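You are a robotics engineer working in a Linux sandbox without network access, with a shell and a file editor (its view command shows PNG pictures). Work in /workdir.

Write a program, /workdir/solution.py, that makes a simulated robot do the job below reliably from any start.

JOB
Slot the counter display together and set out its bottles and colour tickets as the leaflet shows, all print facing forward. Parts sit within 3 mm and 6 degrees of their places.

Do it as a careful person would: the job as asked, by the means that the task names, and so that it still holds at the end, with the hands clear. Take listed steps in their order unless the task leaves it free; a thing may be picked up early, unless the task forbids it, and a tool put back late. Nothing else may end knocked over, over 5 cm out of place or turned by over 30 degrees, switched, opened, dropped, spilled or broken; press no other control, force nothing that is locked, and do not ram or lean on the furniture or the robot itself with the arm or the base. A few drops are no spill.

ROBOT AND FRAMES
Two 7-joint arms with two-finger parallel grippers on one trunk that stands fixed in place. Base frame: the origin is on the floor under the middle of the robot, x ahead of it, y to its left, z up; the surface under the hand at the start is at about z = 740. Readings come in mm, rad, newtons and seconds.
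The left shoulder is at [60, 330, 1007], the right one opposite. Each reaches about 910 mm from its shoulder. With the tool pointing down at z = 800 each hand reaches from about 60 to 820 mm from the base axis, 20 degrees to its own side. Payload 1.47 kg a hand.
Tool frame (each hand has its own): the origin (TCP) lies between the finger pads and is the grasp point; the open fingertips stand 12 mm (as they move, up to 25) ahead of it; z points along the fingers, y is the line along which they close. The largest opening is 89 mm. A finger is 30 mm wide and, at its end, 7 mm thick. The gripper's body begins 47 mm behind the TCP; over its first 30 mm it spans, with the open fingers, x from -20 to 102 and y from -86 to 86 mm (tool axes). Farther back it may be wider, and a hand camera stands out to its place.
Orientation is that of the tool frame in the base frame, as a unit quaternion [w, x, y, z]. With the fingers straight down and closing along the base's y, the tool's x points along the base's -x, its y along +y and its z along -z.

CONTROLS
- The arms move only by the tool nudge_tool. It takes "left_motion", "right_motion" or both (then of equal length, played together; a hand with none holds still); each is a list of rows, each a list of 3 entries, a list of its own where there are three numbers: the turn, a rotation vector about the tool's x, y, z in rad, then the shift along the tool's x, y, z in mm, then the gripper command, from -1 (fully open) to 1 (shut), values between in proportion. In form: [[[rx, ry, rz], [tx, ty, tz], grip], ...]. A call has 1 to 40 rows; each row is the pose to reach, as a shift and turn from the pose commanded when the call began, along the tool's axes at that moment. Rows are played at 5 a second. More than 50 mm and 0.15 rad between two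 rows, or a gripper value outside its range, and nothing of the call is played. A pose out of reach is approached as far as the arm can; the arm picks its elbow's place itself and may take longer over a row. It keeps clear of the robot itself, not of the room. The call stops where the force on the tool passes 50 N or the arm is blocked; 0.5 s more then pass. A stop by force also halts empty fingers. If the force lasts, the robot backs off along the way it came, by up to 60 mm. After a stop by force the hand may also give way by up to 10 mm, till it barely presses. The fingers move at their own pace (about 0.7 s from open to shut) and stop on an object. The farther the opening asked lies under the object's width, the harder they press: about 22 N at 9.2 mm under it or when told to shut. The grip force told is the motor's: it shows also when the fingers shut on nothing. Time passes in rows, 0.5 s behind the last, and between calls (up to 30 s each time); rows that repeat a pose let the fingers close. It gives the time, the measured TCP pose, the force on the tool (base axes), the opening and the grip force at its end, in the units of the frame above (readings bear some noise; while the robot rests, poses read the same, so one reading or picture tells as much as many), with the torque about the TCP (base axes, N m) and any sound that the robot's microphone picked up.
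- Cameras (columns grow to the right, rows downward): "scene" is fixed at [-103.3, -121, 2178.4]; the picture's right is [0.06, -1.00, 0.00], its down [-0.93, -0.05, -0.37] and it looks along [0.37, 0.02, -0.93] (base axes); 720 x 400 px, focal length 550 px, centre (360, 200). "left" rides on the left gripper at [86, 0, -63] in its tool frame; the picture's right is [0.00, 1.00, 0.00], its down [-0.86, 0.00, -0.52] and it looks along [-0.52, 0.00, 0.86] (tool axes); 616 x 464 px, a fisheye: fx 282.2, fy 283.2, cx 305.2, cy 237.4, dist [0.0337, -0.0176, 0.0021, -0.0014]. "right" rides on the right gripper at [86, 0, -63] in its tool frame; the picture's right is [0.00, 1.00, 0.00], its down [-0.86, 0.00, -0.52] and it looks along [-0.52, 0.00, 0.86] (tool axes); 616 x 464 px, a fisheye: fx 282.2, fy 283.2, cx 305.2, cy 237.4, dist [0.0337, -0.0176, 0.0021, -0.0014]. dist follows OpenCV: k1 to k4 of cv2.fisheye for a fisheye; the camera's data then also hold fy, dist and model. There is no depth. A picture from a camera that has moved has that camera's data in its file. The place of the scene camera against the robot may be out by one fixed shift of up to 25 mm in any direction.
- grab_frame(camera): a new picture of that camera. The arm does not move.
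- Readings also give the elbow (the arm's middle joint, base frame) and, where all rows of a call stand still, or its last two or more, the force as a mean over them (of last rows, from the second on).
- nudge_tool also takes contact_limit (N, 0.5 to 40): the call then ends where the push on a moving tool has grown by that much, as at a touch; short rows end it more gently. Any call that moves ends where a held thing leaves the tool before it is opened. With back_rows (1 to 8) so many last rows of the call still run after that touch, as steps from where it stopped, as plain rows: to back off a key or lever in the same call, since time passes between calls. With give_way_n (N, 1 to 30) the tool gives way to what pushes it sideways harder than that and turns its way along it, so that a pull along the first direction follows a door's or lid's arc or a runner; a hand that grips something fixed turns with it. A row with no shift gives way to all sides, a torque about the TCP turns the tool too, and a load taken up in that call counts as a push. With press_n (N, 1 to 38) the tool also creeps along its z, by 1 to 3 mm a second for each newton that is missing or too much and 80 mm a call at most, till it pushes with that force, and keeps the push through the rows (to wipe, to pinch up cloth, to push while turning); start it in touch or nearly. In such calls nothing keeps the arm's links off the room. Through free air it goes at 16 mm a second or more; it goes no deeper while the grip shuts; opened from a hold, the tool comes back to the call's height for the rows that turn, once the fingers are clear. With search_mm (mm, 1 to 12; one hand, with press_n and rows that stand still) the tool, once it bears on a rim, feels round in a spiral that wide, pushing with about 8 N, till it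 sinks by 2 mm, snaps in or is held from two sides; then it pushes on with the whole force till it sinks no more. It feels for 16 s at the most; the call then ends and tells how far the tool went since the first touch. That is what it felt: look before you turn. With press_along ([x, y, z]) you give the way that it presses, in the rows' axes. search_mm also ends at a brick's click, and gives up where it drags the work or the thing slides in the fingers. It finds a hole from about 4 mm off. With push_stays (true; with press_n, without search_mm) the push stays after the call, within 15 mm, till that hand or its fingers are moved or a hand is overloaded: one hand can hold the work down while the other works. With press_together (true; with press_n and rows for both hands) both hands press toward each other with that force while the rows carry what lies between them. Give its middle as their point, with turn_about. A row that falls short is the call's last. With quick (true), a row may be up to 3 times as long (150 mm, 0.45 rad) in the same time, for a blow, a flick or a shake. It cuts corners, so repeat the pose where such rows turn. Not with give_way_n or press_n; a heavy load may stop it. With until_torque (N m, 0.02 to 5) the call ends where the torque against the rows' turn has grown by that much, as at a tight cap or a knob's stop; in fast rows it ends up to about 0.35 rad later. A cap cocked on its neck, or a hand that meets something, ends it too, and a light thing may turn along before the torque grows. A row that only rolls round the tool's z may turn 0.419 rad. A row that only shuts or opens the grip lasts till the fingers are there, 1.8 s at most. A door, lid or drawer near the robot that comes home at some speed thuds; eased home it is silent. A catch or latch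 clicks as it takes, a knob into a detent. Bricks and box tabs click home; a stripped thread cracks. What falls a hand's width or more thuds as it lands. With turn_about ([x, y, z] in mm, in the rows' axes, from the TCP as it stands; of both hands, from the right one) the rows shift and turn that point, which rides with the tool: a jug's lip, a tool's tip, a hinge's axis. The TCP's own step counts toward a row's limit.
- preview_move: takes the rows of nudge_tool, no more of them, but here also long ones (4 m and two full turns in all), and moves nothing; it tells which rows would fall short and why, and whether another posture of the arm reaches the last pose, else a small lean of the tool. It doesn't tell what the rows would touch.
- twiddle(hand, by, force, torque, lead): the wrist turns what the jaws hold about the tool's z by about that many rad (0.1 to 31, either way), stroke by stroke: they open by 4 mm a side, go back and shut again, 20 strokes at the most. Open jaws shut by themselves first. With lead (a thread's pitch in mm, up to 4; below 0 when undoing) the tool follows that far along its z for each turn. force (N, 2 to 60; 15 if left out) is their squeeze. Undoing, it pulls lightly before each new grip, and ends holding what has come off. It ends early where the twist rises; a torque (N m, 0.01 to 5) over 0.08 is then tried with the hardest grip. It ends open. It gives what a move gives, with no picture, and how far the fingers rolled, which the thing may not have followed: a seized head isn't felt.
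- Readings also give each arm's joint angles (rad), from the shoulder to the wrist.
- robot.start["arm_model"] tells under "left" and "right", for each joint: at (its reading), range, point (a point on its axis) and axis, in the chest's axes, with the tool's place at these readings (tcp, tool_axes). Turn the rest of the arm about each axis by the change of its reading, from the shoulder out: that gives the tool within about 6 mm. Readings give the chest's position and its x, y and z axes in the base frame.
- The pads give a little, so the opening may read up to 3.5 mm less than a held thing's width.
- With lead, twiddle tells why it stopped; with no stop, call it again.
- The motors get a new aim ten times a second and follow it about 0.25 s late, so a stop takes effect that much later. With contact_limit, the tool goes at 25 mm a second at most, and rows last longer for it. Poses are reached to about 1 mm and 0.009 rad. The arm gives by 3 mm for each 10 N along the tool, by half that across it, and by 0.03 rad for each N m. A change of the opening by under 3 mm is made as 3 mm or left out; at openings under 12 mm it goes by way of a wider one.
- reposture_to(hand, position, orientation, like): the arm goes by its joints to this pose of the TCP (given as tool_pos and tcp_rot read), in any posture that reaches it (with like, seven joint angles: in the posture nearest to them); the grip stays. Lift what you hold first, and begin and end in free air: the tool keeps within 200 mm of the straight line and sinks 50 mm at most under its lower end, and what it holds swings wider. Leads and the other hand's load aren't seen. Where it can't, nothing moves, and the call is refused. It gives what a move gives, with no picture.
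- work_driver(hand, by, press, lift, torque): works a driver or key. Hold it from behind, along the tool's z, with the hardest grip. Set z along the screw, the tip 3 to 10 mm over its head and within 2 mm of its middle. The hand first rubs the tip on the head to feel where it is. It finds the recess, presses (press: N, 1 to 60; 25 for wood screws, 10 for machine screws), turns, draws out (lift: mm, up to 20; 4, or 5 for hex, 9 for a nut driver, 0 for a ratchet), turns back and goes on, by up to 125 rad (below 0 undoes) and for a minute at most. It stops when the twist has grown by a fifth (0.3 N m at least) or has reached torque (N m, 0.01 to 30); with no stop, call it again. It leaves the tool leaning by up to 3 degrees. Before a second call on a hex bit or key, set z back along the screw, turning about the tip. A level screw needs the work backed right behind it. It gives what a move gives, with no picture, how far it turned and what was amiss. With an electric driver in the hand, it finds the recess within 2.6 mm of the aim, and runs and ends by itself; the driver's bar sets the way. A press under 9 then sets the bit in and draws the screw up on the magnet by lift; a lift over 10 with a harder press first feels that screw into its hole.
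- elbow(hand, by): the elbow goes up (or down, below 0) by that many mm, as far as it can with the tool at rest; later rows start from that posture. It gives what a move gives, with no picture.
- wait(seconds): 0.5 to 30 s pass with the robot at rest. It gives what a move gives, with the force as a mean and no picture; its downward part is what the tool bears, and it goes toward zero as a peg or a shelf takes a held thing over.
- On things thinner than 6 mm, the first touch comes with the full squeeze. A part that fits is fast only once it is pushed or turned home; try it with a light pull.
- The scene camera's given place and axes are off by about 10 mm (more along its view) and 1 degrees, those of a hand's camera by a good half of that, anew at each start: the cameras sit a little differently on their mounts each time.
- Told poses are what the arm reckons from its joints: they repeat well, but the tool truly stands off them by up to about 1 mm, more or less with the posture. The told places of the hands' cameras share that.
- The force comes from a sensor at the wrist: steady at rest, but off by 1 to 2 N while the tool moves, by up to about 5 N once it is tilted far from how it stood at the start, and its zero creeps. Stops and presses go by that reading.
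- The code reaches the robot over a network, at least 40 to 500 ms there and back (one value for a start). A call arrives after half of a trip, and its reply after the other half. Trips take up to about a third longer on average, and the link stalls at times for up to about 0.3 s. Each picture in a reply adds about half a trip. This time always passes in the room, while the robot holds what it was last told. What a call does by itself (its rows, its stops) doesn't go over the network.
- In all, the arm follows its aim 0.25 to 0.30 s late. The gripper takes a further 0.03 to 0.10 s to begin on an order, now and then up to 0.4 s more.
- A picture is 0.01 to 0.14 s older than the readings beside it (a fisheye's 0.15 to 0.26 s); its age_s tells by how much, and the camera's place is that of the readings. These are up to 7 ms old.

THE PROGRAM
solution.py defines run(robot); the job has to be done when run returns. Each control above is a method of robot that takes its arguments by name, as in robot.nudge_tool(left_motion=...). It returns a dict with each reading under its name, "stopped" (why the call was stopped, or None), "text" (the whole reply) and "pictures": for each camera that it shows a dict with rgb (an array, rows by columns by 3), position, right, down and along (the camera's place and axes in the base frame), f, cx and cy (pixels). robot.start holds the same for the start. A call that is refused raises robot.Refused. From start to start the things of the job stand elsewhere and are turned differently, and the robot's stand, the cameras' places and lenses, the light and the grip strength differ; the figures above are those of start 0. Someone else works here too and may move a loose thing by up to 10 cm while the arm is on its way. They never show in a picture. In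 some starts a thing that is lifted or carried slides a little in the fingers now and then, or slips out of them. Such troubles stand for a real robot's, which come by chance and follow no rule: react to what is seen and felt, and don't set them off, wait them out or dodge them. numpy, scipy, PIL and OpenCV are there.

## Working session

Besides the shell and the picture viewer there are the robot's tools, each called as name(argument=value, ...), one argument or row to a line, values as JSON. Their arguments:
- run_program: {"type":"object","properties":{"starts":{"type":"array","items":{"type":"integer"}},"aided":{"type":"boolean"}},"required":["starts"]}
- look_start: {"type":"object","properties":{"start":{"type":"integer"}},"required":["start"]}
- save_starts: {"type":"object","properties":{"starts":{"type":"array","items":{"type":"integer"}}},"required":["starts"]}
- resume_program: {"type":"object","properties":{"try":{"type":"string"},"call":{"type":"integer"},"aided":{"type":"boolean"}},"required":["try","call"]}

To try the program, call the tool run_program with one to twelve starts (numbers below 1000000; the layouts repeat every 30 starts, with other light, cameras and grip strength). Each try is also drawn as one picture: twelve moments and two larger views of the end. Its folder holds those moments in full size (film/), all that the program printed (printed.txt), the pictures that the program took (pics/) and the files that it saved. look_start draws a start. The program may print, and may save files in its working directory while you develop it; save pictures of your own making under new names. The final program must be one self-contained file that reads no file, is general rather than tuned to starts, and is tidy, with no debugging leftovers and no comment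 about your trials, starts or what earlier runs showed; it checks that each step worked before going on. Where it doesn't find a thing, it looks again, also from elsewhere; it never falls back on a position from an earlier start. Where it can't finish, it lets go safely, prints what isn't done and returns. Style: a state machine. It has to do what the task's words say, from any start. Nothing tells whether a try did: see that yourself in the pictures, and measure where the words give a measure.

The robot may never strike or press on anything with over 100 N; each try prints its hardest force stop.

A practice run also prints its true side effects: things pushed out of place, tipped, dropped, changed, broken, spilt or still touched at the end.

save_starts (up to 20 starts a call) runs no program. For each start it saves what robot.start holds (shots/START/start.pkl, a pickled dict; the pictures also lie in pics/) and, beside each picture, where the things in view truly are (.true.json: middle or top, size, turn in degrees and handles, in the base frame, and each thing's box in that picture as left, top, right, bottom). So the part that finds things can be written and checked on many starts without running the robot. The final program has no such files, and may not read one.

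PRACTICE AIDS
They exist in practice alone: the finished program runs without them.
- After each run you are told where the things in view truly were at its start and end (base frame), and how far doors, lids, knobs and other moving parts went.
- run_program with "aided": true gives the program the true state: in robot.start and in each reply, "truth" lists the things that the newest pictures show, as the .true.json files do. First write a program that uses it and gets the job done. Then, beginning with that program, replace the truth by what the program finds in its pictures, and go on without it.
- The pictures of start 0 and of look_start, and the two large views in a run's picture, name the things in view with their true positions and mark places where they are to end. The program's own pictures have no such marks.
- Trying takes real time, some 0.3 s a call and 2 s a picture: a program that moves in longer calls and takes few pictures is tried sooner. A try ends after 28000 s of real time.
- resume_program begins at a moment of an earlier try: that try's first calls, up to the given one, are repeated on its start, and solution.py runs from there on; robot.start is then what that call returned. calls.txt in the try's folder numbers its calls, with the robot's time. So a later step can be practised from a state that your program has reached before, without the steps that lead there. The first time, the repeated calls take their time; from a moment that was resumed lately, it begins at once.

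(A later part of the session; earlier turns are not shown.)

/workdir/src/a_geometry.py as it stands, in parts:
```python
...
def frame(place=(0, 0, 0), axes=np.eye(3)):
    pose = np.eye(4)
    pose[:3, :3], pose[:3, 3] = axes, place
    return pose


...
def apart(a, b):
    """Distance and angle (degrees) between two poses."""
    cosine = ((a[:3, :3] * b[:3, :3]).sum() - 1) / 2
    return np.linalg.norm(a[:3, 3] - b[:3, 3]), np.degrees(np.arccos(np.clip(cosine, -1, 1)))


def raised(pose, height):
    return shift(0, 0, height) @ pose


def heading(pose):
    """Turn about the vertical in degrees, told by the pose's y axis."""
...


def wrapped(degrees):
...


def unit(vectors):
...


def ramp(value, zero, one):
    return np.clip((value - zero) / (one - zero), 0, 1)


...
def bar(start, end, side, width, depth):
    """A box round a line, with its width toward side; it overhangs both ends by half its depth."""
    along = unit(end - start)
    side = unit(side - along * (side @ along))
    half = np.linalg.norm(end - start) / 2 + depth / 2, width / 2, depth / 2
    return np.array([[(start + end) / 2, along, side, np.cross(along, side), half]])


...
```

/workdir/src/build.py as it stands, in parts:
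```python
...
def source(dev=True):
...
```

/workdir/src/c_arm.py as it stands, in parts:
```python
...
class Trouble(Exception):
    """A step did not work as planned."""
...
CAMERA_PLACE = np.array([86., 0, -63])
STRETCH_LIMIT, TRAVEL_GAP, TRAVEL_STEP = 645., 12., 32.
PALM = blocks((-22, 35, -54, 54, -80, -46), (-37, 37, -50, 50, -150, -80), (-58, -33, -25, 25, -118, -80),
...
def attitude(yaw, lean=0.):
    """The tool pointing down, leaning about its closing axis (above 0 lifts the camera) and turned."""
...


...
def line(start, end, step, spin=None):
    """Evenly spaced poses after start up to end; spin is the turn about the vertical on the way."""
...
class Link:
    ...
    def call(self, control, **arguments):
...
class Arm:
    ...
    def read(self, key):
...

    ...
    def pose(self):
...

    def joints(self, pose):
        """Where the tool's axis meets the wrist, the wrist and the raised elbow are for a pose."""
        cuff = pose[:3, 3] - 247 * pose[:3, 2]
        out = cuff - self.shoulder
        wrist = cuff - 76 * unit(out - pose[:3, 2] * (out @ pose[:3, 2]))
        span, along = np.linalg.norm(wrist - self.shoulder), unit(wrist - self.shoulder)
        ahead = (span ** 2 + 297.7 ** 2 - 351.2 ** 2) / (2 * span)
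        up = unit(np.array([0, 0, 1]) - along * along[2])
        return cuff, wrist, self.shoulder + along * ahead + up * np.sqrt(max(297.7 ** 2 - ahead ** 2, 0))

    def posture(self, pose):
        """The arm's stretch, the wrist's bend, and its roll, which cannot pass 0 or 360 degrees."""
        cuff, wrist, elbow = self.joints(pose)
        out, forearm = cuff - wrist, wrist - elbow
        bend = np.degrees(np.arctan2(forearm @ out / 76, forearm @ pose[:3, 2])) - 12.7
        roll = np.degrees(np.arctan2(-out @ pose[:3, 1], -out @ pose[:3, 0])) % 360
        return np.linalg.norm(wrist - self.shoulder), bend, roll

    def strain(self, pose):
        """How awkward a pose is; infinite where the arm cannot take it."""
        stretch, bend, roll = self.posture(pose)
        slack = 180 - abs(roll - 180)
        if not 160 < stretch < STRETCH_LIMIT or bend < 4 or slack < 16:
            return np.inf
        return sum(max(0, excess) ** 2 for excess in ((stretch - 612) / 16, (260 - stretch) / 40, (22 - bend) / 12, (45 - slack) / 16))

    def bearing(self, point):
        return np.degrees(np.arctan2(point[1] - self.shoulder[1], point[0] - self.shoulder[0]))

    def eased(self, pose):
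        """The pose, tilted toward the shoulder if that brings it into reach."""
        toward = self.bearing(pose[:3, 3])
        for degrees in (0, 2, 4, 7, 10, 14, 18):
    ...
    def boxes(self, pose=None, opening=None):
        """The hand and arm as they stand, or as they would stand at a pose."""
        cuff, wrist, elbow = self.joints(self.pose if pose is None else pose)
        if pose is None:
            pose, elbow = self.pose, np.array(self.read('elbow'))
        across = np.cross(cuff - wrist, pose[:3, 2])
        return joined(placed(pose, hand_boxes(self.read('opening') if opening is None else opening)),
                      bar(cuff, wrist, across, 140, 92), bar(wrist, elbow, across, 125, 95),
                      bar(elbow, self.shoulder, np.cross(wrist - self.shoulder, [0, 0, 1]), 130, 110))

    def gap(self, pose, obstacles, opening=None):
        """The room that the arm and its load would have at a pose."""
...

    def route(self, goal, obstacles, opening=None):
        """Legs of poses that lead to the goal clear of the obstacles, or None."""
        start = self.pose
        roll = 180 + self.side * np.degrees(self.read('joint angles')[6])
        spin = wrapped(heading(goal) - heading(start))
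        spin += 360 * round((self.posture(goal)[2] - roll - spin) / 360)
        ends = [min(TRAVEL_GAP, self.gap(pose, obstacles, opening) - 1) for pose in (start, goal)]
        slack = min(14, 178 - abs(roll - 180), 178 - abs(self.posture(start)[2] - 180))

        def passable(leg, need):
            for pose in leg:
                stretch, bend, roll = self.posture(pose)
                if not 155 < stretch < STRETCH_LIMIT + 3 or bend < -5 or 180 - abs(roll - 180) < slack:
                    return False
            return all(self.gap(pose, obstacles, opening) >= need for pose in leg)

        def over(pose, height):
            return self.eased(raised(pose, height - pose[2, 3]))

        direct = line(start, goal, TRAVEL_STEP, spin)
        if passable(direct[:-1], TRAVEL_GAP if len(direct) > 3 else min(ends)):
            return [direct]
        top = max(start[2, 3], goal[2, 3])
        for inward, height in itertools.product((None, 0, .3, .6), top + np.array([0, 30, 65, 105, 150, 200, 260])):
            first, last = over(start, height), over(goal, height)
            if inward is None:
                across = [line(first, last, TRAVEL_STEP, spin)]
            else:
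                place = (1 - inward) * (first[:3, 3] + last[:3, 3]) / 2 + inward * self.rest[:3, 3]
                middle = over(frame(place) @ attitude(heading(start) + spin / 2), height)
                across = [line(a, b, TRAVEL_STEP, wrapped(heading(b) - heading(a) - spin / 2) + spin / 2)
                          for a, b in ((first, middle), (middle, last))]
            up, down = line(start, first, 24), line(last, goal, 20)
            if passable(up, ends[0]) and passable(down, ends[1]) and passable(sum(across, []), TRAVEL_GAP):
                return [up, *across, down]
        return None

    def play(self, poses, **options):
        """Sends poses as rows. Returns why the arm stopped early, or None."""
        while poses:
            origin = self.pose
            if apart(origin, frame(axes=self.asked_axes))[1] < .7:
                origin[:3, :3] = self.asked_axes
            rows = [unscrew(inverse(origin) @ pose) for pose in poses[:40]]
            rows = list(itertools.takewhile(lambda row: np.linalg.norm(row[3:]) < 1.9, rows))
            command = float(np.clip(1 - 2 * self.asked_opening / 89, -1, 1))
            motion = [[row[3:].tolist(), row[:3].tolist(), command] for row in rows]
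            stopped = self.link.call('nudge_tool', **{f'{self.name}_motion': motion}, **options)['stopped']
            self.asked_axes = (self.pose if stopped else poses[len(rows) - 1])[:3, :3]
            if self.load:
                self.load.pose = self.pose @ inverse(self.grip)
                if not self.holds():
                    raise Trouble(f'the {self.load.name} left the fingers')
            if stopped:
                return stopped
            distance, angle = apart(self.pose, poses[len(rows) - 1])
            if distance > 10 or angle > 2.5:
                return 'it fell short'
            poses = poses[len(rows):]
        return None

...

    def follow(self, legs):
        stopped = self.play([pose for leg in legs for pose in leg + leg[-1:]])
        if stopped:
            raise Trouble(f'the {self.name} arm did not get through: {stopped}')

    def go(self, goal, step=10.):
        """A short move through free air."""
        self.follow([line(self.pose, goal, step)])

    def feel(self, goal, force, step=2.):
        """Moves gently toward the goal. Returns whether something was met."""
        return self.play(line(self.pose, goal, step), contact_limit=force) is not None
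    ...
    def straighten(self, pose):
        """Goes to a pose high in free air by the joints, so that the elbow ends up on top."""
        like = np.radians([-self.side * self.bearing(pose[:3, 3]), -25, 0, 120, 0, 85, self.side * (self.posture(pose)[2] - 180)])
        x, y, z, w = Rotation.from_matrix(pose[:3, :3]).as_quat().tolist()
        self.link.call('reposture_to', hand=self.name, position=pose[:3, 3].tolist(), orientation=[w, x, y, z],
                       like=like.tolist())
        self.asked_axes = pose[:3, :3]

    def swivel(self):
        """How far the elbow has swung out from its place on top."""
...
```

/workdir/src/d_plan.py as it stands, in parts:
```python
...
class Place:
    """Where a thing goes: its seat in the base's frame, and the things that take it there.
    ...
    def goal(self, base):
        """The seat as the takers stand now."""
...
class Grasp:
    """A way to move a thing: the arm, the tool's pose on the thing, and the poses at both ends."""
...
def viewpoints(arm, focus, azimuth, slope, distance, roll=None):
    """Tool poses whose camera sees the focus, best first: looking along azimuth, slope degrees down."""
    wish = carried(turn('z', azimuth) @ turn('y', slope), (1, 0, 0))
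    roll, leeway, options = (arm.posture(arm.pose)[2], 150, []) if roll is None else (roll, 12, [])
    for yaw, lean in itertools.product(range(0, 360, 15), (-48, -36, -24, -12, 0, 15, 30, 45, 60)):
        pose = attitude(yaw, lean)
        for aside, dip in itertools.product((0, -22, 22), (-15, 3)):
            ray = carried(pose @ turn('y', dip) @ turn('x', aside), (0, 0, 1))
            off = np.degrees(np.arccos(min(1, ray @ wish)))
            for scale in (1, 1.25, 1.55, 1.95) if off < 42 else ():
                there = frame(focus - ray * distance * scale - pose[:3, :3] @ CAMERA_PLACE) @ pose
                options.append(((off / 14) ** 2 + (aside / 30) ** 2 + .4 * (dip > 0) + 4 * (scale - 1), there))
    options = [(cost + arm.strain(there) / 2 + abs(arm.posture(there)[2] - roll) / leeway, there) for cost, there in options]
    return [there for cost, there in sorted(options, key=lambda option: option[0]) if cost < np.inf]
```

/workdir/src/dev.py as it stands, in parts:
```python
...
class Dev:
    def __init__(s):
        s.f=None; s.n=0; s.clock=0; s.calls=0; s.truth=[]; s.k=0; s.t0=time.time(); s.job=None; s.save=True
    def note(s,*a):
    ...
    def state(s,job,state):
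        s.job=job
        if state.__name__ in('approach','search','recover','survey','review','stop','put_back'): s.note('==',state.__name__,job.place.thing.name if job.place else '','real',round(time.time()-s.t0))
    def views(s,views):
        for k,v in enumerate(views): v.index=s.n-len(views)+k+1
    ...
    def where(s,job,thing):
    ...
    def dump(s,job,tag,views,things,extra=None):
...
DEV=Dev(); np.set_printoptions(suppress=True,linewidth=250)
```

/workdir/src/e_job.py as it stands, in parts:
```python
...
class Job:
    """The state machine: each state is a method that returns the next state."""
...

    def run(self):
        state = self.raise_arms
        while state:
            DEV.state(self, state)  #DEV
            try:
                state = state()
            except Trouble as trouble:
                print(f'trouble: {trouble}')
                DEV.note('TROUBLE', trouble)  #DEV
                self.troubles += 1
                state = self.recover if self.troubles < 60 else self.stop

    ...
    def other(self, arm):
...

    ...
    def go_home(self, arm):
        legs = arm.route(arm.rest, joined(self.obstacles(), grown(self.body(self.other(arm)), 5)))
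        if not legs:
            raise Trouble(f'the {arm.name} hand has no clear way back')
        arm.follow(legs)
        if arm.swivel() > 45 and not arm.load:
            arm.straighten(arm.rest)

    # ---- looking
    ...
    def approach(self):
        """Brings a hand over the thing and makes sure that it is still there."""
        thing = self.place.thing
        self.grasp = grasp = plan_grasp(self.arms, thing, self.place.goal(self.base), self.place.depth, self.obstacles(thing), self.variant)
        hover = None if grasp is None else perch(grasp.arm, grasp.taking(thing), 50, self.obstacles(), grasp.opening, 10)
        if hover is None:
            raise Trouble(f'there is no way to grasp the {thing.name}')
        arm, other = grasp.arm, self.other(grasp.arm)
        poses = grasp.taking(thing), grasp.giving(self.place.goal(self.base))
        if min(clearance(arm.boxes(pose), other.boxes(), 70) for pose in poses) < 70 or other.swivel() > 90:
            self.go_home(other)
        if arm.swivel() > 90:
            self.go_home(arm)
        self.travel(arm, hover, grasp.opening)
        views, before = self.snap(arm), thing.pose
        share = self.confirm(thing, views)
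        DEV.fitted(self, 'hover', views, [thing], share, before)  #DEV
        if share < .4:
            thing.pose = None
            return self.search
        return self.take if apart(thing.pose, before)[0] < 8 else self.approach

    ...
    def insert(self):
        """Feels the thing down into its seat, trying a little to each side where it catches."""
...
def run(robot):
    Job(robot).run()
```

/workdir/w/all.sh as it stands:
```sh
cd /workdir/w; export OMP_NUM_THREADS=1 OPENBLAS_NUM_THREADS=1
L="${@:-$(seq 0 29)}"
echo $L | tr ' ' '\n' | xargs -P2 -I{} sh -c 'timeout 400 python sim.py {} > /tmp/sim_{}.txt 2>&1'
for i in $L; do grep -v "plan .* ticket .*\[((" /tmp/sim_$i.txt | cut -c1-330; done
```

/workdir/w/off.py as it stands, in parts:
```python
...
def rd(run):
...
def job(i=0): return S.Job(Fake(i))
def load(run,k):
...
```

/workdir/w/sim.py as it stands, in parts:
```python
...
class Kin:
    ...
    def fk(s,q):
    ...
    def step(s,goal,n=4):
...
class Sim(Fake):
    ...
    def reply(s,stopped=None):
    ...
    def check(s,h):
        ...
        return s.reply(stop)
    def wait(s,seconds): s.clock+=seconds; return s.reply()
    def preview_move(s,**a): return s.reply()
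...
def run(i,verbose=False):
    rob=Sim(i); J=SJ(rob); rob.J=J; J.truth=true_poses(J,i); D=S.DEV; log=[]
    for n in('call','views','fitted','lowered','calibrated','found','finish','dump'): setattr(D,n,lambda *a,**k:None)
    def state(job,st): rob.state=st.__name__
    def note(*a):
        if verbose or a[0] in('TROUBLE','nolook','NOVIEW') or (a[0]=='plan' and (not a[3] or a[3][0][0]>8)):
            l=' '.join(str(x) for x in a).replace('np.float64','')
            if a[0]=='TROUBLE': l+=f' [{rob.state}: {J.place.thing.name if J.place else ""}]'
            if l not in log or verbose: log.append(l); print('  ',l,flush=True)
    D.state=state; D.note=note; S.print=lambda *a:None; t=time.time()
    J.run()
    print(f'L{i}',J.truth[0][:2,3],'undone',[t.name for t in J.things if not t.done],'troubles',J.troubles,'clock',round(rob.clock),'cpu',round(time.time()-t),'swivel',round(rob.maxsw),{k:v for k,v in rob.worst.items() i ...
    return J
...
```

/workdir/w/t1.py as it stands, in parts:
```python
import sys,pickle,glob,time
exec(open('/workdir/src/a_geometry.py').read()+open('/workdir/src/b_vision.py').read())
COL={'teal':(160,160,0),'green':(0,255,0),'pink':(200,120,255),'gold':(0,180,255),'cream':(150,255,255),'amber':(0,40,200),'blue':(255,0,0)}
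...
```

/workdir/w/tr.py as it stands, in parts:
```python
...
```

```bash
cd /workdir/w; cat > sw.py <<'E'
from sim import *
import re,ast
rob=Sim(0); J=job()
for l in open(rd(sys.argv[1])+'/calls.log'):
    a=l.split(); L=[ast.literal_eval(x) for x in re.findall(r'\[[^\]]*\]',l)[:3]]
    h=a[3]; k=rob.k[h]; T,P,A=k.fk(np.array(L[1])); arm=getattr(J,h)
    sw=np.linalg.norm(arm.joints(T)[2]-L[2])
    if int(a[4])>8 and sw>float(sys.argv[2]): print(a[0],h,a[4],L[0],L[1],L[2],round(sw),np.round(arm.posture(T)))
E
python sw.py 013 130 | head -40
```

```text
176 right 40 [394.0, -58.9, 918.3] [-0.424, -1.129, 1.56, 2.676, 0.276, 0.332, 1.229] [-160.1, -173.0, 1132.9] 312 [274.  37.  98.]
199 right 38 [394.5, -59.7, 917.7] [-0.426, -1.103, 1.548, 2.679, 0.201, 0.325, 1.281] [-156.1, -173.9, 1140.0] 305 [274.  37.  98.]
369 right 16 [306.5, -91.5, 1008.4] [0.51, -0.719, 0.52, 2.62, -0.311, 0.96, -1.772] [-91.1, -384.8, 1258.0] 134 [290.  62. 296.]
548 left 26 [189.4, 118.1, 1092.4] [0.129, -1.874, 0.668, 2.709, 0.609, 1.382, 0.23] [-234.0, 335.1, 958.9] 512 [254. 107. 227.]
549 left 22 [152.7, 87.5, 1092.2] [0.213, -1.778, 0.925, 2.517, 0.386, 1.422, 0.775] [-235.0, 351.0, 977.2] 470 [316. 120. 248.]
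552 left 11 [203.7, 66.2, 789.2] [0.253, -1.623, 1.95, 2.644, 0.904, 0.998, 1.375] [-235.2, 356.0, 971.9] 429 [266.  52. 298.]
575 right 33 [123.3, -429.2, 1057.0] [-0.101, -1.398, -0.422, 2.524, -0.23, 1.977, -1.613] [-220.9, -323.2, 1105.0] 362 [314. 114. 309.]
576 right 16 [12.4, -578.9, 1056.3] [-0.267, -1.326, -0.873, 2.173, -0.496, 1.979, -1.515] [-217.0, -296.1, 1109.9] 366 [399. 101. 314.]
579 right 22 [-17.6, -619.8, 1060.2] [-0.421, -1.319, -0.925, 2.166, -0.52, 1.775, -1.278] [-209.0, -256.2, 1110.1] 362 [403.  96. 290.]
582 right 22 [-12.9, -620.6, 1060.7] [-0.412, -1.307, -0.927, 2.164, -0.511, 1.773, -1.29] [-208.9, -259.0, 1114.0] 358 [404.  96. 290.]
585 right 22 [-23.2, -621.5, 1061.7] [-0.435, -1.321, -0.932, 2.157, -0.517, 1.768, -1.272] [-208.0, -252.0, 1110.0] 361 [406.  96. 289.]
588 right 22 [-19.5, -622.2, 1063.4] [-0.44, -1.297, -0.929, 2.159, -0.506, 1.759, -1.293] [-204.9, -252.1, 1117.0] 355 [406.  96. 290.]
591 right 22 [-18.3, -621.6, 1062.1] [-0.442, -1.29, -0.93, 2.161, -0.501, 1.758, -1.295] [-204.7, -252.0, 1117.9] 354 [405.  96. 289.]
594 right 22 [-21.7, -621.8, 1064.5] [-0.447, -1.293, -0.927, 2.155, -0.501, 1.759, -1.29] [-205.1, -250.1, 1117.0] 355 [407.  96. 289.]
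597 right 22 [-20.6, -622.4, 1064.7] [-0.45, -1.283, -0.927, 2.157, -0.497, 1.752, -1.299] [-202.8, -249.0, 1120.1] 352 [407.  96. 289.]
600 right 22 [-16.1, -621.8, 1062.0] [-0.449, -1.274, -0.93, 2.166, -0.492, 1.747, -1.311] [-202.9, -249.8, 1123.0] 350 [405.  96. 290.]
603 right 22 [-19.3, -621.9, 1062.4] [-0.456, -1.274, -0.935, 2.161, -0.489, 1.747, -1.311] [-201.9, -248.9, 1122.0] 350 [406.  96. 289.]
606 right 22 [-18.3, -620.0, 1060.7] [-0.463, -1.271, -0.937, 2.168, -0.483, 1.745, -1.314] [-201.0, -246.9, 1123.0] 349 [404.  96. 289.]
609 right 22 [-16.7, -621.6, 1064.1] [-0.452, -1.265, -0.932, 2.159, -0.48, 1.747, -1.321] [-200.8, -249.9, 1125.0] 347 [407.  96. 289.]
612 right 22 [-18.0, -621.1, 1060.3] [-0.461, -1.262, -0.944, 2.162, -0.476, 1.744, -1.325] [-200.0, -248.0, 1125.9] 345 [406.  96. 289.]
615 right 22 [-22.1, -621.9, 1061.5] [-0.482, -1.255, -0.941, 2.164, -0.476, 1.733, -1.326] [-198.0, -243.2, 1127.0] 345 [406.  96. 289.]
618 right 22 [-19.2, -620.4, 1058.0] [-0.487, -1.25, -0.944, 2.178, -0.473, 1.724, -1.34] [-197.0, -241.9, 1129.1] 343 [402.  95. 290.]
621 right 22 [-21.3, -620.4, 1060.6] [-0.49, -1.25, -0.935, 2.175, -0.478, 1.728, -1.342] [-197.0, -240.9, 1129.2] 344 [403.  95. 290.]
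626 right 22 [-17.2, -621.0, 1061.1] [-0.476, -1.243, -0.937, 2.169, -0.469, 1.733, -1.337] [-196.9, -245.0, 1130.9] 341 [405.  96. 290.]
629 right 22 [-15.3, -620.9, 1056.6] [-0.482, -1.232, -0.949, 2.178, -0.463, 1.724, -1.356] [-196.0, -244.9, 1133.0] 339 [403.  96. 290.]
632 right 22 [-21.5, -621.8, 1064.9] [-0.492, -1.237, -0.934, 2.162, -0.466, 1.728, -1.333] [-195.1, -241.0, 1132.0] 340 [407.  96. 289.]
635 right 22 [-16.8, -621.0, 1060.7] [-0.485, -1.225, -0.946, 2.166, -0.452, 1.728, -1.354] [-194.0, -244.1, 1134.9] 336 [406.  96. 289.]
638 right 22 [-16.9, -620.9, 1062.1] [-0.489, -1.227, -0.937, 2.169, -0.457, 1.726, -1.358] [-194.0, -243.2, 1135.0] 337 [405.  96. 290.]
641 right 22 [-16.3, -621.6, 1060.4] [-0.489, -1.23, -0.944, 2.173, -0.457, 1.721, -1.349] [-195.0, -243.0, 1134.0] 338 [404.  96. 289.]
644 right 22 [-14.8, -620.6, 1061.2] [-0.487, -1.237, -0.934, 2.18, -0.463, 1.719, -1.354] [-195.0, -242.1, 1132.0] 340 [402.  96. 290.]
649 right 22 [-23.3, -622.3, 1064.1] [-0.49, -1.246, -0.935, 2.162, -0.473, 1.728, -1.33] [-196.0, -241.2, 1130.0] 342 [406.  96. 289.]
652 right 22 [-16.5, -620.9, 1060.6] [-0.48, -1.23, -0.944, 2.168, -0.459, 1.731, -1.356] [-196.0, -245.0, 1134.1] 338 [405.  96. 290.]
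655 right 22 [-19.4, -621.9, 1062.2] [-0.489, -1.237, -0.944, 2.166, -0.459, 1.724, -1.337] [-196.0, -241.9, 1132.1] 340 [406.  96. 289.]
658 right 22 [-16.5, -620.1, 1058.8] [-0.492, -1.234, -0.942, 2.18, -0.463, 1.721, -1.358] [-195.1, -242.1, 1133.0] 339 [402.  95. 290.]
661 right 22 [-20.0, -621.9, 1060.6] [-0.489, -1.236, -0.946, 2.168, -0.464, 1.726, -1.342] [-194.9, -243.0, 1131.9] 339 [405.  96. 289.]
664 right 22 [-17.1, -621.7, 1062.1] [-0.489, -1.229, -0.939, 2.169, -0.461, 1.723, -1.353] [-193.9, -242.8, 1135.2] 337 [405.  96. 290.]
667 right 22 [-19.1, -621.4, 1060.7] [-0.496, -1.225, -0.944, 2.169, -0.457, 1.721, -1.349] [-193.2, -241.1, 1134.9] 336 [405.  96. 289.]
670 right 22 [-17.4, -621.7, 1061.0] [-0.501, -1.225, -0.942, 2.175, -0.452, 1.712, -1.365] [-193.1, -240.0, 1134.9] 337 [404.  96. 290.]
673 right 22 [-15.7, -620.8, 1061.0] [-0.496, -1.208, -0.944, 2.169, -0.443, 1.721, -1.367] [-191.0, -242.1, 1140.0] 331 [406.  96. 290.]
676 right 22 [-22.0, -622.3, 1063.1] [-0.515, -1.218, -0.939, 2.169, -0.452, 1.709, -1.356] [-191.0, -237.0, 1136.9] 335 [405.  96. 289.]
```

```bash
cd /workdir; python - <<'E'
p='src/dev.py'; s=open(p).read()
s=s.replace("""        s.job=job
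""","""        s.job=job
        if s.save and job.base.pose is not None: s.snapshot(job,state)
""")
s=s.replace("""    def views(s,views):""","""    def snapshot(s,job,state):
        p,g=job.place,job.grasp
        d=dict(state=state.__name__,n=s.n,k=s.k,calls=s.calls,things={t.name:{k:v for k,v in vars(t).items() if k!='shape'} for t in [job.base,*job.things]},tries=[q.tries for q in job.places],
               arms=[dict({k:v for k,v in vars(a).items() if k not in('link','camera','load')},load=a.load and a.load.name,camera=vars(a.camera)) for a in job.arms],
               place=None if p is None else job.places.index(p) if p in job.places else dict(vars(p),thing=p.thing.name,takers=()),
               grasp=g and dict(vars(g),arm=g.arm.name),job={k:v for k,v in vars(job).items() if isinstance(v,(int,float,bool,np.ndarray))})
        s.snaps[s.calls]=d
        with open('states.pkl','ab') as f: pickle.dump(d,f)
    def restore(s,job,d):
        by={t.name:t for t in [job.base,*job.things]}
        for n,v in d['things'].items(): vars(by[n]).update(v)
        for q,n in zip(job.places,d['tries']): q.tries=n
        for a,v in zip(job.arms,d['arms']):
            v=dict(v); vars(a.camera).update(v.pop('camera')); v.pop('rest',0); v['load']=by.get(v['load']); vars(a).update(v)
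        p=d['place']
        if isinstance(p,int): job.place=job.places[p]
        elif p: job.place=Place(by[p['thing']],p['seat'],p['stages'],final=False); vars(job.place).update(dict(p,thing=by[p['thing']]))
        if d['grasp']: job.grasp=Grasp.__new__(Grasp); vars(job.grasp).update(dict(d['grasp'],arm=getattr(job,d['grasp']['arm'])))
        vars(job).update(d['job']); s.calls=d['calls']; return getattr(job,d['state'])
    def views(s,views):""")
s=s.replace("s.save=True","s.save=True; s.snaps={}")
s+='''RESUME=None
def resumed(robot):
    import base64,zlib
    d=pickle.loads(zlib.decompress(base64.b64decode(RESUME)))
    robot.start.setdefault('arm_model',d['arm_model']); robot.start['pictures']={h:{'rgb':np.random.randint(150,170,(40,40,3))} for h in('left','right')}
    job=Job(robot); first=DEV.restore(job,d); return job,first
'''
open(p,'w').write(s)
p='src/e_job.py'; s=open(p).read()
s=s.replace("""    def run(self):
        state = self.raise_arms
        while state:""","""    def run(self, state):
        while state:""").replace("    Job(robot).run()","    job = Job(robot)\n    job.run(job.raise_arms)")
open(p,'w').write(s)
p='w/sim.py'; s=open(p).read()
s=s.replace("J.run()","J.run(J.raise_arms)"); open(p,'w').write(s)
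E
cat > src/resume.py <<'E'
"""python src/resume.py RUNDIR [CALL [extra.py]] : list states, or write a solution that resumes at that call"""
import sys,pickle,zlib,base64,os
sys.path.insert(0,os.path.dirname(__file__)); import build
def states(run):
    out=[]
    with open(run+'/states.pkl','rb') as f:
        while True:
            try: out.append(pickle.load(f))
            except EOFError: return out
if __name__=='__main__':
    S=states(sys.argv[1])
    if len(sys.argv)==2:
        print(' '.join(f"{d['calls']}:{d['state']}"+(f"[{d['place'] if isinstance(d['place'],int) else 'tmp'}]" if d['state']=='approach' else '') for d in S)); sys.exit()
    d=[d for d in S if d['calls']==int(sys.argv[2])][0]; print(d['state'])
    d['arm_model']=pickle.load(open('/workdir/shots/0/start.pkl','rb'))['arm_model']
    s=build.source(True)+f"RESUME={base64.b64encode(zlib.compress(pickle.dumps(d)))!r}\ndef run(robot):\n    job,first=resumed(robot); job.run(first)\n"
    if len(sys.argv)>3: s+=open(sys.argv[3]).read()
    open('/workdir/solution.py','w').write(s)
E
cat > solution.py <<'E'
import numpy as np
def show(tag,r,h): print(tag,r['clock'],r[h+'_tool_pos'],r[h+'_tcp_rot'],r[h+'_joint angles'],r[h+'_elbow'],r[h+'_wrist_force'],r['stopped'],'|',r['text'].split('\n')[0][:250])
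def run(robot):
    print([k for k in robot.start])
    show('start',robot.start,'right')
    for by in (60,300,100,20):
        try: show(f'elbow{by}',robot.elbow(hand='right',by=by),'right')
        except robot.Refused as e: print('refused',by,e)
    show('start',robot.start,'left')
    for by in (100,):
        try: show(f'elbow{by}',robot.elbow(hand='left',by=by),'left')
        except robot.Refused as e: print('refused',by,e)
E
grep -n "^17[5-8] " runs/013_start0/calls.txt
```

```text
175:175 344.3 s nudge_tool
176:176 353.7 s nudge_tool
177:177 354.6 s nudge_tool
178:178 355.7 s wait
```

resume_program(
  try="runs/013_start0",
  call=176,
)

```text
start 0: the program ran to its end; ended at 361 s after 5 calls; force stops 0; side effects: display rail1 is still touched; picture: runs/014_start0/film.png
truly, at the start (base frame, mm): stepped side panel middle [552.0, -175.0, 819.0], turned -90.0 degrees; stepped side panel middle [552.0, -221.0, 819.0], turned -90.0 degrees; tall header sign middle [625.0, 285.0, 828.0], turned -90.0 degrees; low front sign middle [590.0, 285.0, 770.0], turned -90.0 degrees; cross rail middle [552.0, 285.0, 764.0], turned -90.0 degrees; cross rail middle [514.0, 285.0, 764.0], turned -90.0 degrees; cream display tier middle [448.0, 285.0, 754.0], turned -90.0 degrees; small dummy bottle middle [436.0, -205.0, 800.0], turned 144.0 degrees; small dummy bottle middle [358.0, -181.0, 800.0], turned -90.0 degrees; small dummy bottle middle [499.0, -267.0, 800.0], turned 12.0 degrees; small dummy bottle middle [334.0, -17.0, 800.0], turned 128.0 degrees; gold display tier middle [366.0, 285.0, 754.0], turned -90.0 degrees; tall dummy bottle middle [409.0, -408.0, 812.0], turned -12.0 degrees; tall dummy bottle middle [626.0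, -328.0, 812.0], turned -16.0 degrees; tall dummy bottle middle [490.0, -390.0, 812.0], turned 96.0 degrees; tall dummy bottle middle [348.0, -301.0, 812.0], turned -115.0 degrees
truly, at the end (base frame, mm): stepped side panel middle [542.0, 108.0, 825.0], turned -90.0 degrees; stepped side panel middle [542.0, -116.0, 825.0], turned -90.0 degrees; tall header sign middle [625.0, 285.0, 828.0], turned -90.0 degrees; low front sign middle [590.0, 285.0, 770.0], turned -90.0 degrees; cross rail middle [581.0, -4.0, 869.0], turned -90.0 degrees; cross rail middle [522.0, -4.0, 784.0], turned -90.0 degrees; cream display tier middle [448.0, 285.0, 754.0], turned -90.0 degrees; small dummy bottle middle [436.0, -205.0, 800.0], turned 144.0 degrees; small dummy bottle middle [358.0, -181.0, 800.0], turned -90.0 degrees; small dummy bottle middle [499.0, -267.0, 800.0], turned 12.0 degrees; small dummy bottle middle [334.0, -17.0, 800.0], turned 128.0 degrees; gold display tier middle [366.0, 285.0, 754.0], turned -90.0 degrees; tall dummy bottle middle [409.0, -408.0, 812.0], turned -12.0 degrees; tall dummy bottle middle [626.0, -328.0, 812.0], turned -16.0 degrees; tall dummy bottle middle [490.0, -390.0, 812.0], turned 96.0 degrees; tall dummy bottle middle [348.0, -301.0, 812.0], turned -115.0 degrees
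['stopped', 'text', 'clock', 'left_tool_pos', 'left_tcp_rot', 'left_wrist_force', 'left_ft_torque', 'left_opening', 'left_finger_force', 'left_joint angles', 'left_elbow', 'right_tool_pos', 'right_tcp_rot', 'right_wrist_force', 'right_ft_torque', 'right_opening', 'right_finger_force', 'right_joint angles', 'right_elbow', "right joints allow a turn about the tool's z of", 'chest position', 'chest axes', 'pictures', 'arm_model']
start 353.7 [394.1, -59.0, 918.2] [0.063, 0.858, -0.112, 0.497] [-0.424, -1.129, 1.56, 2.676, 0.276, 0.332, 1.229] [-160.1, -173.1, 1133.1] [-0.6, 0.7, 0.3] None | clock: 353.7
elbow60 355.2 [394.2, -59.1, 918.1] [0.062, 0.859, -0.11, 0.496] [-0.408, -0.913, 1.445, 2.674, -0.34, 0.335, 1.676] [-128.0, -192.0, 1191.0] [-0.4, 0.5, -0.1] None | clock: 355.2
elbow300 357.0 [394.4, -59.7, 917.7] [0.063, 0.859, -0.111, 0.495] [-0.016, -0.22, 1.063, 2.569, -1.271, 0.855, 2.302] [22.1, -283.1, 1299.1] [-0.6, 0.4, -0.2] None | clock: 357.0
elbow100 358.6 [394.2, -59.3, 918.2] [0.063, 0.859, -0.111, 0.496] [0.639, -0.112, 0.44, 2.56, -1.356, 0.99, 2.337] [57.9, -303.1, 1302.9] [-0.3, 0.5, 0.1] None | clock: 358.6
elbow20 359.6 [394.2, -59.3, 918.2] [0.063, 0.859, -0.111, 0.496] [0.637, -0.112, 0.442, 2.56, -1.354, 0.99, 2.337] [57.9, -303.1, 1302.9] [-0.3, 0.7, 0.0] None | clock: 359.6
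start 353.7 [580.8, -18.8, 888.5] [0.0, 0.706, 0.708, -0.001] [0.993, 0.679, -0.565, 1.415, 0.379, 1.157, 1.951] [203.0, 162.0, 1207.1] [-0.2, 0.1, -0.3] None | clock: 353.7
elbow100 360.8 [581.5, -19.4, 888.5] [-0.002, 0.706, 0.708, -0.002] [0.888, 0.649, -0.414, 1.41, 0.274, 1.143, 2.009] [211.9, 176.0, 1210.8] [-0.2, 0.2, -0.2] None | clock: 360.8
```

```bash
cd /workdir
python - <<'E'
p='src/a_geometry.py'; s=open(p).read()
s=s.replace('''def ramp(value''','''def dot(a, b):
    return (a * b).sum(-1, keepdims=True)


def square_to(axis, vectors):
    """The direction of what is left of the vectors without their part along the axis."""
    return unit(vectors - axis * dot(vectors, axis))


def ramp(value''')
s=s.replace("    side = unit(side - along * (side @ along))\n","    side = square_to(along, side)\n")
open(p,'w').write(s)
p='src/c_arm.py'; s=open(p).read()
a=s.index("    def joints(self, pose):"); b=s.index("    def bearing(self, point):")
s=s[:a]+'''    def joints(self, pose):
        """The arm with its elbow on top: the tool's root, the wrist, the elbow, and the forearm's two axes."""
        tool = pose[..., :3, 2]
        cuff = pose[..., :3, 3] - 247 * tool
        forearm = unit(cuff - self.shoulder) + [0, 0, .3]
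        for _ in range(5):
            wrist = cuff - 76 * square_to(tool, forearm)
            along = unit(wrist - self.shoulder)
            span, up = dot(wrist - self.shoulder, along), square_to(along, np.array([0, 0, 1]))
            ahead = (span ** 2 + UPPER_ARM ** 2 - FOREARM ** 2) / (2 * span)
            height = np.sqrt(np.maximum(UPPER_ARM ** 2 - ahead ** 2, 0))
            slope = np.arctan2(height, span - ahead) + .2225
            forearm = along * np.cos(slope) - up * np.sin(slope)
        return cuff, wrist, self.shoulder + along * ahead + up * height, forearm, -along * np.sin(slope) - up * np.cos(slope)

    def posture(self, pose):
        """The arm's stretch, and the wrist's twist, bend and roll; the roll cannot pass 0 or 360 degrees."""
        cuff, wrist, _, forearm, under = self.joints(pose)
        x, y, z = (pose[..., :3, k] for k in range(3))
        twist, bend = (np.arccos(np.clip(cosine, -1, 1)) for cosine in (dot(square_to(forearm, z), under), dot(forearm, z)))
        roll = np.arctan2(dot(wrist - cuff, y), dot(wrist - cuff, x)) % (2 * np.pi)
        return np.linalg.norm(wrist - self.shoulder, axis=-1), *(np.degrees(angle[..., 0]) for angle in (twist, bend, roll))

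    def strain(self, pose):
        """How awkward a pose is; infinite where the arm cannot take it."""
        stretch, twist, bend, roll = self.posture(pose)
        slack = 180 - abs(roll - 180)
        possible = (stretch > 160) & (stretch < STRETCH_LIMIT) & (twist < 85) & (bend > 10) & (slack > 16)
        excesses = (stretch - 612) / 16, (260 - stretch) / 40, (twist - 45) / 20, (30 - bend) / 10, (45 - slack) / 16
        return np.where(possible, (np.maximum(excesses, 0) ** 2).sum(0), np.inf)[()]

'''+s[b:]
s=s.replace("STRETCH_LIMIT, TRAVEL_GAP, TRAVEL_STEP = 645., 12., 32.","UPPER_ARM, FOREARM, STRETCH_LIMIT = 297.7, 351.2, 645.\nTRAVEL_GAP, TRAVEL_STEP = 12., 32.")
s=s.replace("cuff, wrist, elbow = self.joints(self.pose if pose is None else pose)","cuff, wrist, elbow = self.joints(self.pose if pose is None else pose)[:3]")
a=s.index("    def route(self"); b=s.index("    def play(self")
s=s[:a]+'''    def route(self, goal, obstacles, opening=None):
        """Legs of poses that lead to the goal clear of the obstacles, or None."""
        start = self.pose
        ends = [min(TRAVEL_GAP, self.gap(pose, obstacles, opening) - 1) for pose in (start, goal)]
        _, twist, bend, roll = self.posture(start)
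        most_twist, least_bend, least_slack = max(92, twist + 3), min(8, bend - 2), min(14, 178 - abs(roll - 180))

        def leg(first, last, step, need):
            spin = wrapped(heading(last) - heading(first))
            spin += 360 * round((self.posture(last)[3] - self.posture(first)[3] - spin) / 360)
            poses = line(first, last, step, spin)
            stretch, twist, bend, roll = self.posture(np.array(poses))
            possible = (stretch > 155) & (stretch < STRETCH_LIMIT + 3) & (twist < most_twist) & (bend > least_bend)
            if possible.all() and abs(roll - 180).max() < 180 - least_slack and abs(np.diff(roll)).max(initial=0) < 30:
                if all(self.gap(pose, obstacles, opening) >= need for pose in poses[-2::-1]):
                    return poses
            return None

        def exits(pose, need):
            """Ever roomier poses to get to from a pose, each with the poses on the way there."""
            chains = [[pose]]
            for height in (30, 35, 40, 45, 50, 60):
                higher = self.eased(raised(chains[-1][-1], height))
                if not leg(chains[-1][-1], higher, 20, need) or self.gap(higher, obstacles, opening) < need:
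                    break
                chains.append(chains[-1] + [higher])
            return [chain for chain in chains if self.gap(chain[-1], obstacles, opening) >= TRAVEL_GAP]

        direct = leg(start, goal, TRAVEL_STEP, TRAVEL_GAP if apart(start, goal)[0] > 90 else min(ends))
        if direct:
            return [direct]
        ups, downs = exits(start, ends[0]), exits(goal, ends[1])
        pairs = sorted(itertools.product(ups, downs), key=lambda pair: len(pair[0] + pair[1]) + abs(pair[0][-1][2, 3] - pair[1][-1][2, 3]) / 60)

        def stitched(up, across, down):
            rise, fall = ([pose for a, b in zip(chain, chain[1:]) for pose in line(a, b, 20)] for chain in (up, down[::-1]))
            return [poses for poses in (rise, *across, fall) if poses]

        for up, down in pairs[:16] + pairs[16:][-1:]:
            across = leg(up[-1], down[-1], TRAVEL_STEP, TRAVEL_GAP)
            if across:
                return stitched(up, [across], down)
        chance = np.random.default_rng(0)
        reached = [[(chain, []) for chain in chains[::-2]] for chains in (ups, downs)]
        for count in range(120 if pairs else 0):
            middle = (start[:3, 3] + goal[:3, 3]) / 2 * chance.uniform(.5, 1.5) - self.rest[:3, 3] * .2
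            place = middle + chance.normal(0, 60 + count, 3)
            place[2] = chance.uniform(930, 1200)
            via = frame(place) @ attitude(self.bearing(place) + chance.uniform(30, 330) + 180)
            if self.strain(via) < 3 and self.gap(via, obstacles, opening) >= TRAVEL_GAP:
                links = [next(((chain, vias + [via]) for chain, vias in side[:6]
                               if leg((chain + vias)[-1], via, TRAVEL_STEP, TRAVEL_GAP)), None) for side in reached]
                if all(links):
                    (up, out), (down, back) = links
                    stops = [up[-1], *out, *back[-2::-1], down[-1]]
                    return stitched(up, [leg(a, b, TRAVEL_STEP, -np.inf) for a, b in zip(stops, stops[1:])], down)
                for side, link in zip(reached, links):
                    side += [link] * bool(link)
        return None

'''+s[b:]
s=s.replace("""            middle = (start[:3, 3] + goal[:3, 3]) / 2 * chance.uniform(.5, 1.5) - self.rest[:3, 3] * .2
            place = middle + chance.normal(0, 60 + count, 3)
""","""            place = chance.dirichlet((1, 1, 1)) @ np.array([start, goal, self.rest])[:, :3, 3] + chance.normal(0, 30 + count, 3)
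""").replace("attitude(self.bearing(place) + chance.uniform(30, 330) + 180)","attitude(self.bearing(place) + chance.uniform(40, 320))")
s=s.replace('''    def follow(self, legs):
        stopped = self.play([pose for leg in legs for pose in leg + leg[-1:]])
        if stopped:
            raise Trouble(f'the {self.name} arm did not get through: {stopped}')
''','''    def follow(self, legs):
        """Plays legs through free air, piece by piece, raising the elbow whenever it has swung out."""
        poses = [pose for leg in legs for pose in leg + leg[-1:]]
        for piece in np.array_split(np.array(poses), len(poses) // 16 + 1):
            stopped = self.play(list(piece))
            if stopped:
                raise Trouble(f'the {self.name} arm did not get through: {stopped}')
            for _ in range(2):
                if self.swivel() > 60:
                    self.link.call('elbow', hand=self.name, by=300)
''')
s=s.replace("self.side * (self.posture(pose)[2] - 180)","self.side * (self.posture(pose)[3] - 180)")
open(p,'w').write(s)
p='src/d_plan.py'; s=open(p).read()
s=s.replace("roll, leeway, options = (arm.posture(arm.pose)[2], 150, [])","roll, leeway, options = (arm.posture(arm.pose)[3], 150, [])")
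s=s.replace("""    options = [(cost + arm.strain(there) / 2 + abs(arm.posture(there)[2] - roll) / leeway, there) for cost, there in options]
    return [there for cost, there in sorted(options, key=lambda option: option[0]) if cost < np.inf]""",
"""    costs, poses = map(np.array, zip(*options))
    costs += arm.strain(poses) + abs(arm.posture(poses)[3] - roll) / leeway
    return poses[costs.argsort()[:np.isfinite(costs).sum()]]""")
open(p,'w').write(s)
p='src/e_job.py'; s=open(p).read()
s=s.replace("""        if arm.swivel() > 45 and not arm.load:
            arm.straighten(arm.rest)
""","").replace(" or other.swivel() > 90","").replace("""        if arm.swivel() > 90:
            self.go_home(arm)
""","")
open(p,'w').write(s)
p='w/sim.py'; s=open(p).read()
s=s.replace("    def wait(s","""    def elbow(s,hand,by):
        k=s.k[hand]
        for _ in range(30):
            T,P,A=k.fk(k.q); J=np.vstack([np.cross(A,T[:3,3]-P).T/300,A.T]); n=np.linalg.svd(J)[2][-1]
            g=np.cross(A[:3],P[3]-P[:3])[:,2]@n[:3]
            if abs(g)<8: break
            q=k.q+n*np.sign(g)*.06
            if (q<k.range[:,0]+.03).any() or (q>k.range[:,1]-.03).any(): break
            k.q=q; k.step(k.cmd)
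        s.check(hand); s.clock+=1.5; s.elbows=getattr(s,'elbows',0)+1; return s.reply()
    def wait(s""").replace("'swivel',round(rob.maxsw)","'sw',round(rob.maxsw),getattr(rob,'elbows',0)").replace("[t.name for t in J.things if not t.done]","[t.name for t in J.things if not t.done][:3]")
open(p,'w').write(s)
E
sed -i 's/grep -v "plan .\* ticket .\*\\\[(("/grep -v "plan .* ticket .*\\[((\\|plan gold.*((1[1-5]"/' w/all.sh; bash w/all.sh 0 1 2 3 6 7 8 9
```

```text
   nolook left align amber ticket [448.  73. 778.] [-20  36 180]
   nolook right align black ticket [448. -83. 778.] [ 20  36 180]
L0 [532.  -5.] undone [] troubles 0 clock 1467 cpu 47 sw 207 27 {}
   plan header sign 463 [((19.8), 'left', [0.0, 96.0, 127.0], 94, 90, 72, 4)]
   nolook left align tall black bottle [ 672. -305.  760.] [-72  36 220]
   nolook left align tall black bottle [ 672. -305.  760.] [-20  36 220]
L1 [682.  95.] undone [] troubles 0 clock 1464 cpu 48 sw 133 18 {}
   plan header sign 477 [((15.1), 'left', [0.0, 96.0, 127.0], 90, 90, 72, 0)]
   TROUBLE the right hand has no clear way [carry: tall black bottle]
L2 [682.  -5.] undone ['tall black bottle'] troubles 7 clock 1386 cpu 42 sw 140 14 {}
   plan cream tier 16 [((9.4), 'left', [-16.0, 26.0, 30.0], -91, 90, 0, -6)]
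   TROUBLE the right hand has no clear way [carry: amber ticket]
   TROUBLE the right arm did not get through: it fell short [approach: blue ticket]
   TROUBLE the right hand has no clear way [approach: black ticket]
L3 [632. 145.] undone ['black ticket'] troubles 9 clock 1496 cpu 46 sw 172 25 {'wall': (-43, 'right', 'small blue bottle', 'approach'), 'limit': (0, 'right', 'small blue bottle', 'align')}
   TROUBLE the left hand has no clear way [approach: tall blue bottle]
   TROUBLE the left hand has no clear way [carry: tall blue bottle]
   nolook right align tall blue bottle [ 373. -155.  760.] [ 20  36 220]
   TROUBLE the right hand has no clear way [carry: amber ticket]
   nolook left align amber ticket [422.  54. 770.] [-20  36 180]
   TROUBLE the right hand has no clear way [approach: black ticket]
L6 [582. 145.] undone ['tall blue bottle', 'amber ticket', 'black ticket'] troubles 21 clock 1375 cpu 56 sw 165 28 {'limit': (0, 'right', 'right side panel', 'approach'), 'wall': (-42, 'right', 'tall blue bottle', 'approach')}
   TROUBLE the left hand has no clear way [approach: small amber bottle]
   TROUBLE the right hand has no clear way [approach: amber ticket]
   nolook left align black ticket [398.  17. 778.] [-20  36 180]
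L7 [482.  95.] undone ['small amber bottle'] troubles 8 clock 1424 cpu 51 sw 325 46 {'limit': (0, 'right', 'blue ticket', 'approach'), 'wall': (-68, 'right', 'black ticket', 'stop')}
   plan right side panel 90 [((10.5), 'left', [-12.0, 0.0, 87.0], 180, 180, 40, 0)]
   plan small blue bottle 96 []
   plan small blue bottle 96 [((24.4), 'right', [-16.0, 0.0, 70.0], -180, -90, 80, 0)]
   nolook left align small blue bottle [ 542. -255.  760.] [-72  36 220]
   nolook left align small blue bottle [ 542. -255.  760.] [-20  36 220]
   TROUBLE the right hand has no clear way [approach: amber ticket]
L8 [632. 145.] undone ['amber ticket'] troubles 7 clock 1404 cpu 39 sw 207 21 {'wall': (-74, 'right', 'front sign', 'approach'), 'link': (-7, 'right', 'small blue bottle', 'insert')}
   nolook right align amber ticket [398.  23. 778.] [ 20  36 180]
   TROUBLE the left hand has no clear way [carry: black ticket]
L9 [482. -55.] undone ['black ticket'] troubles 7 clock 1511 cpu 42 sw 378 54 {}
```

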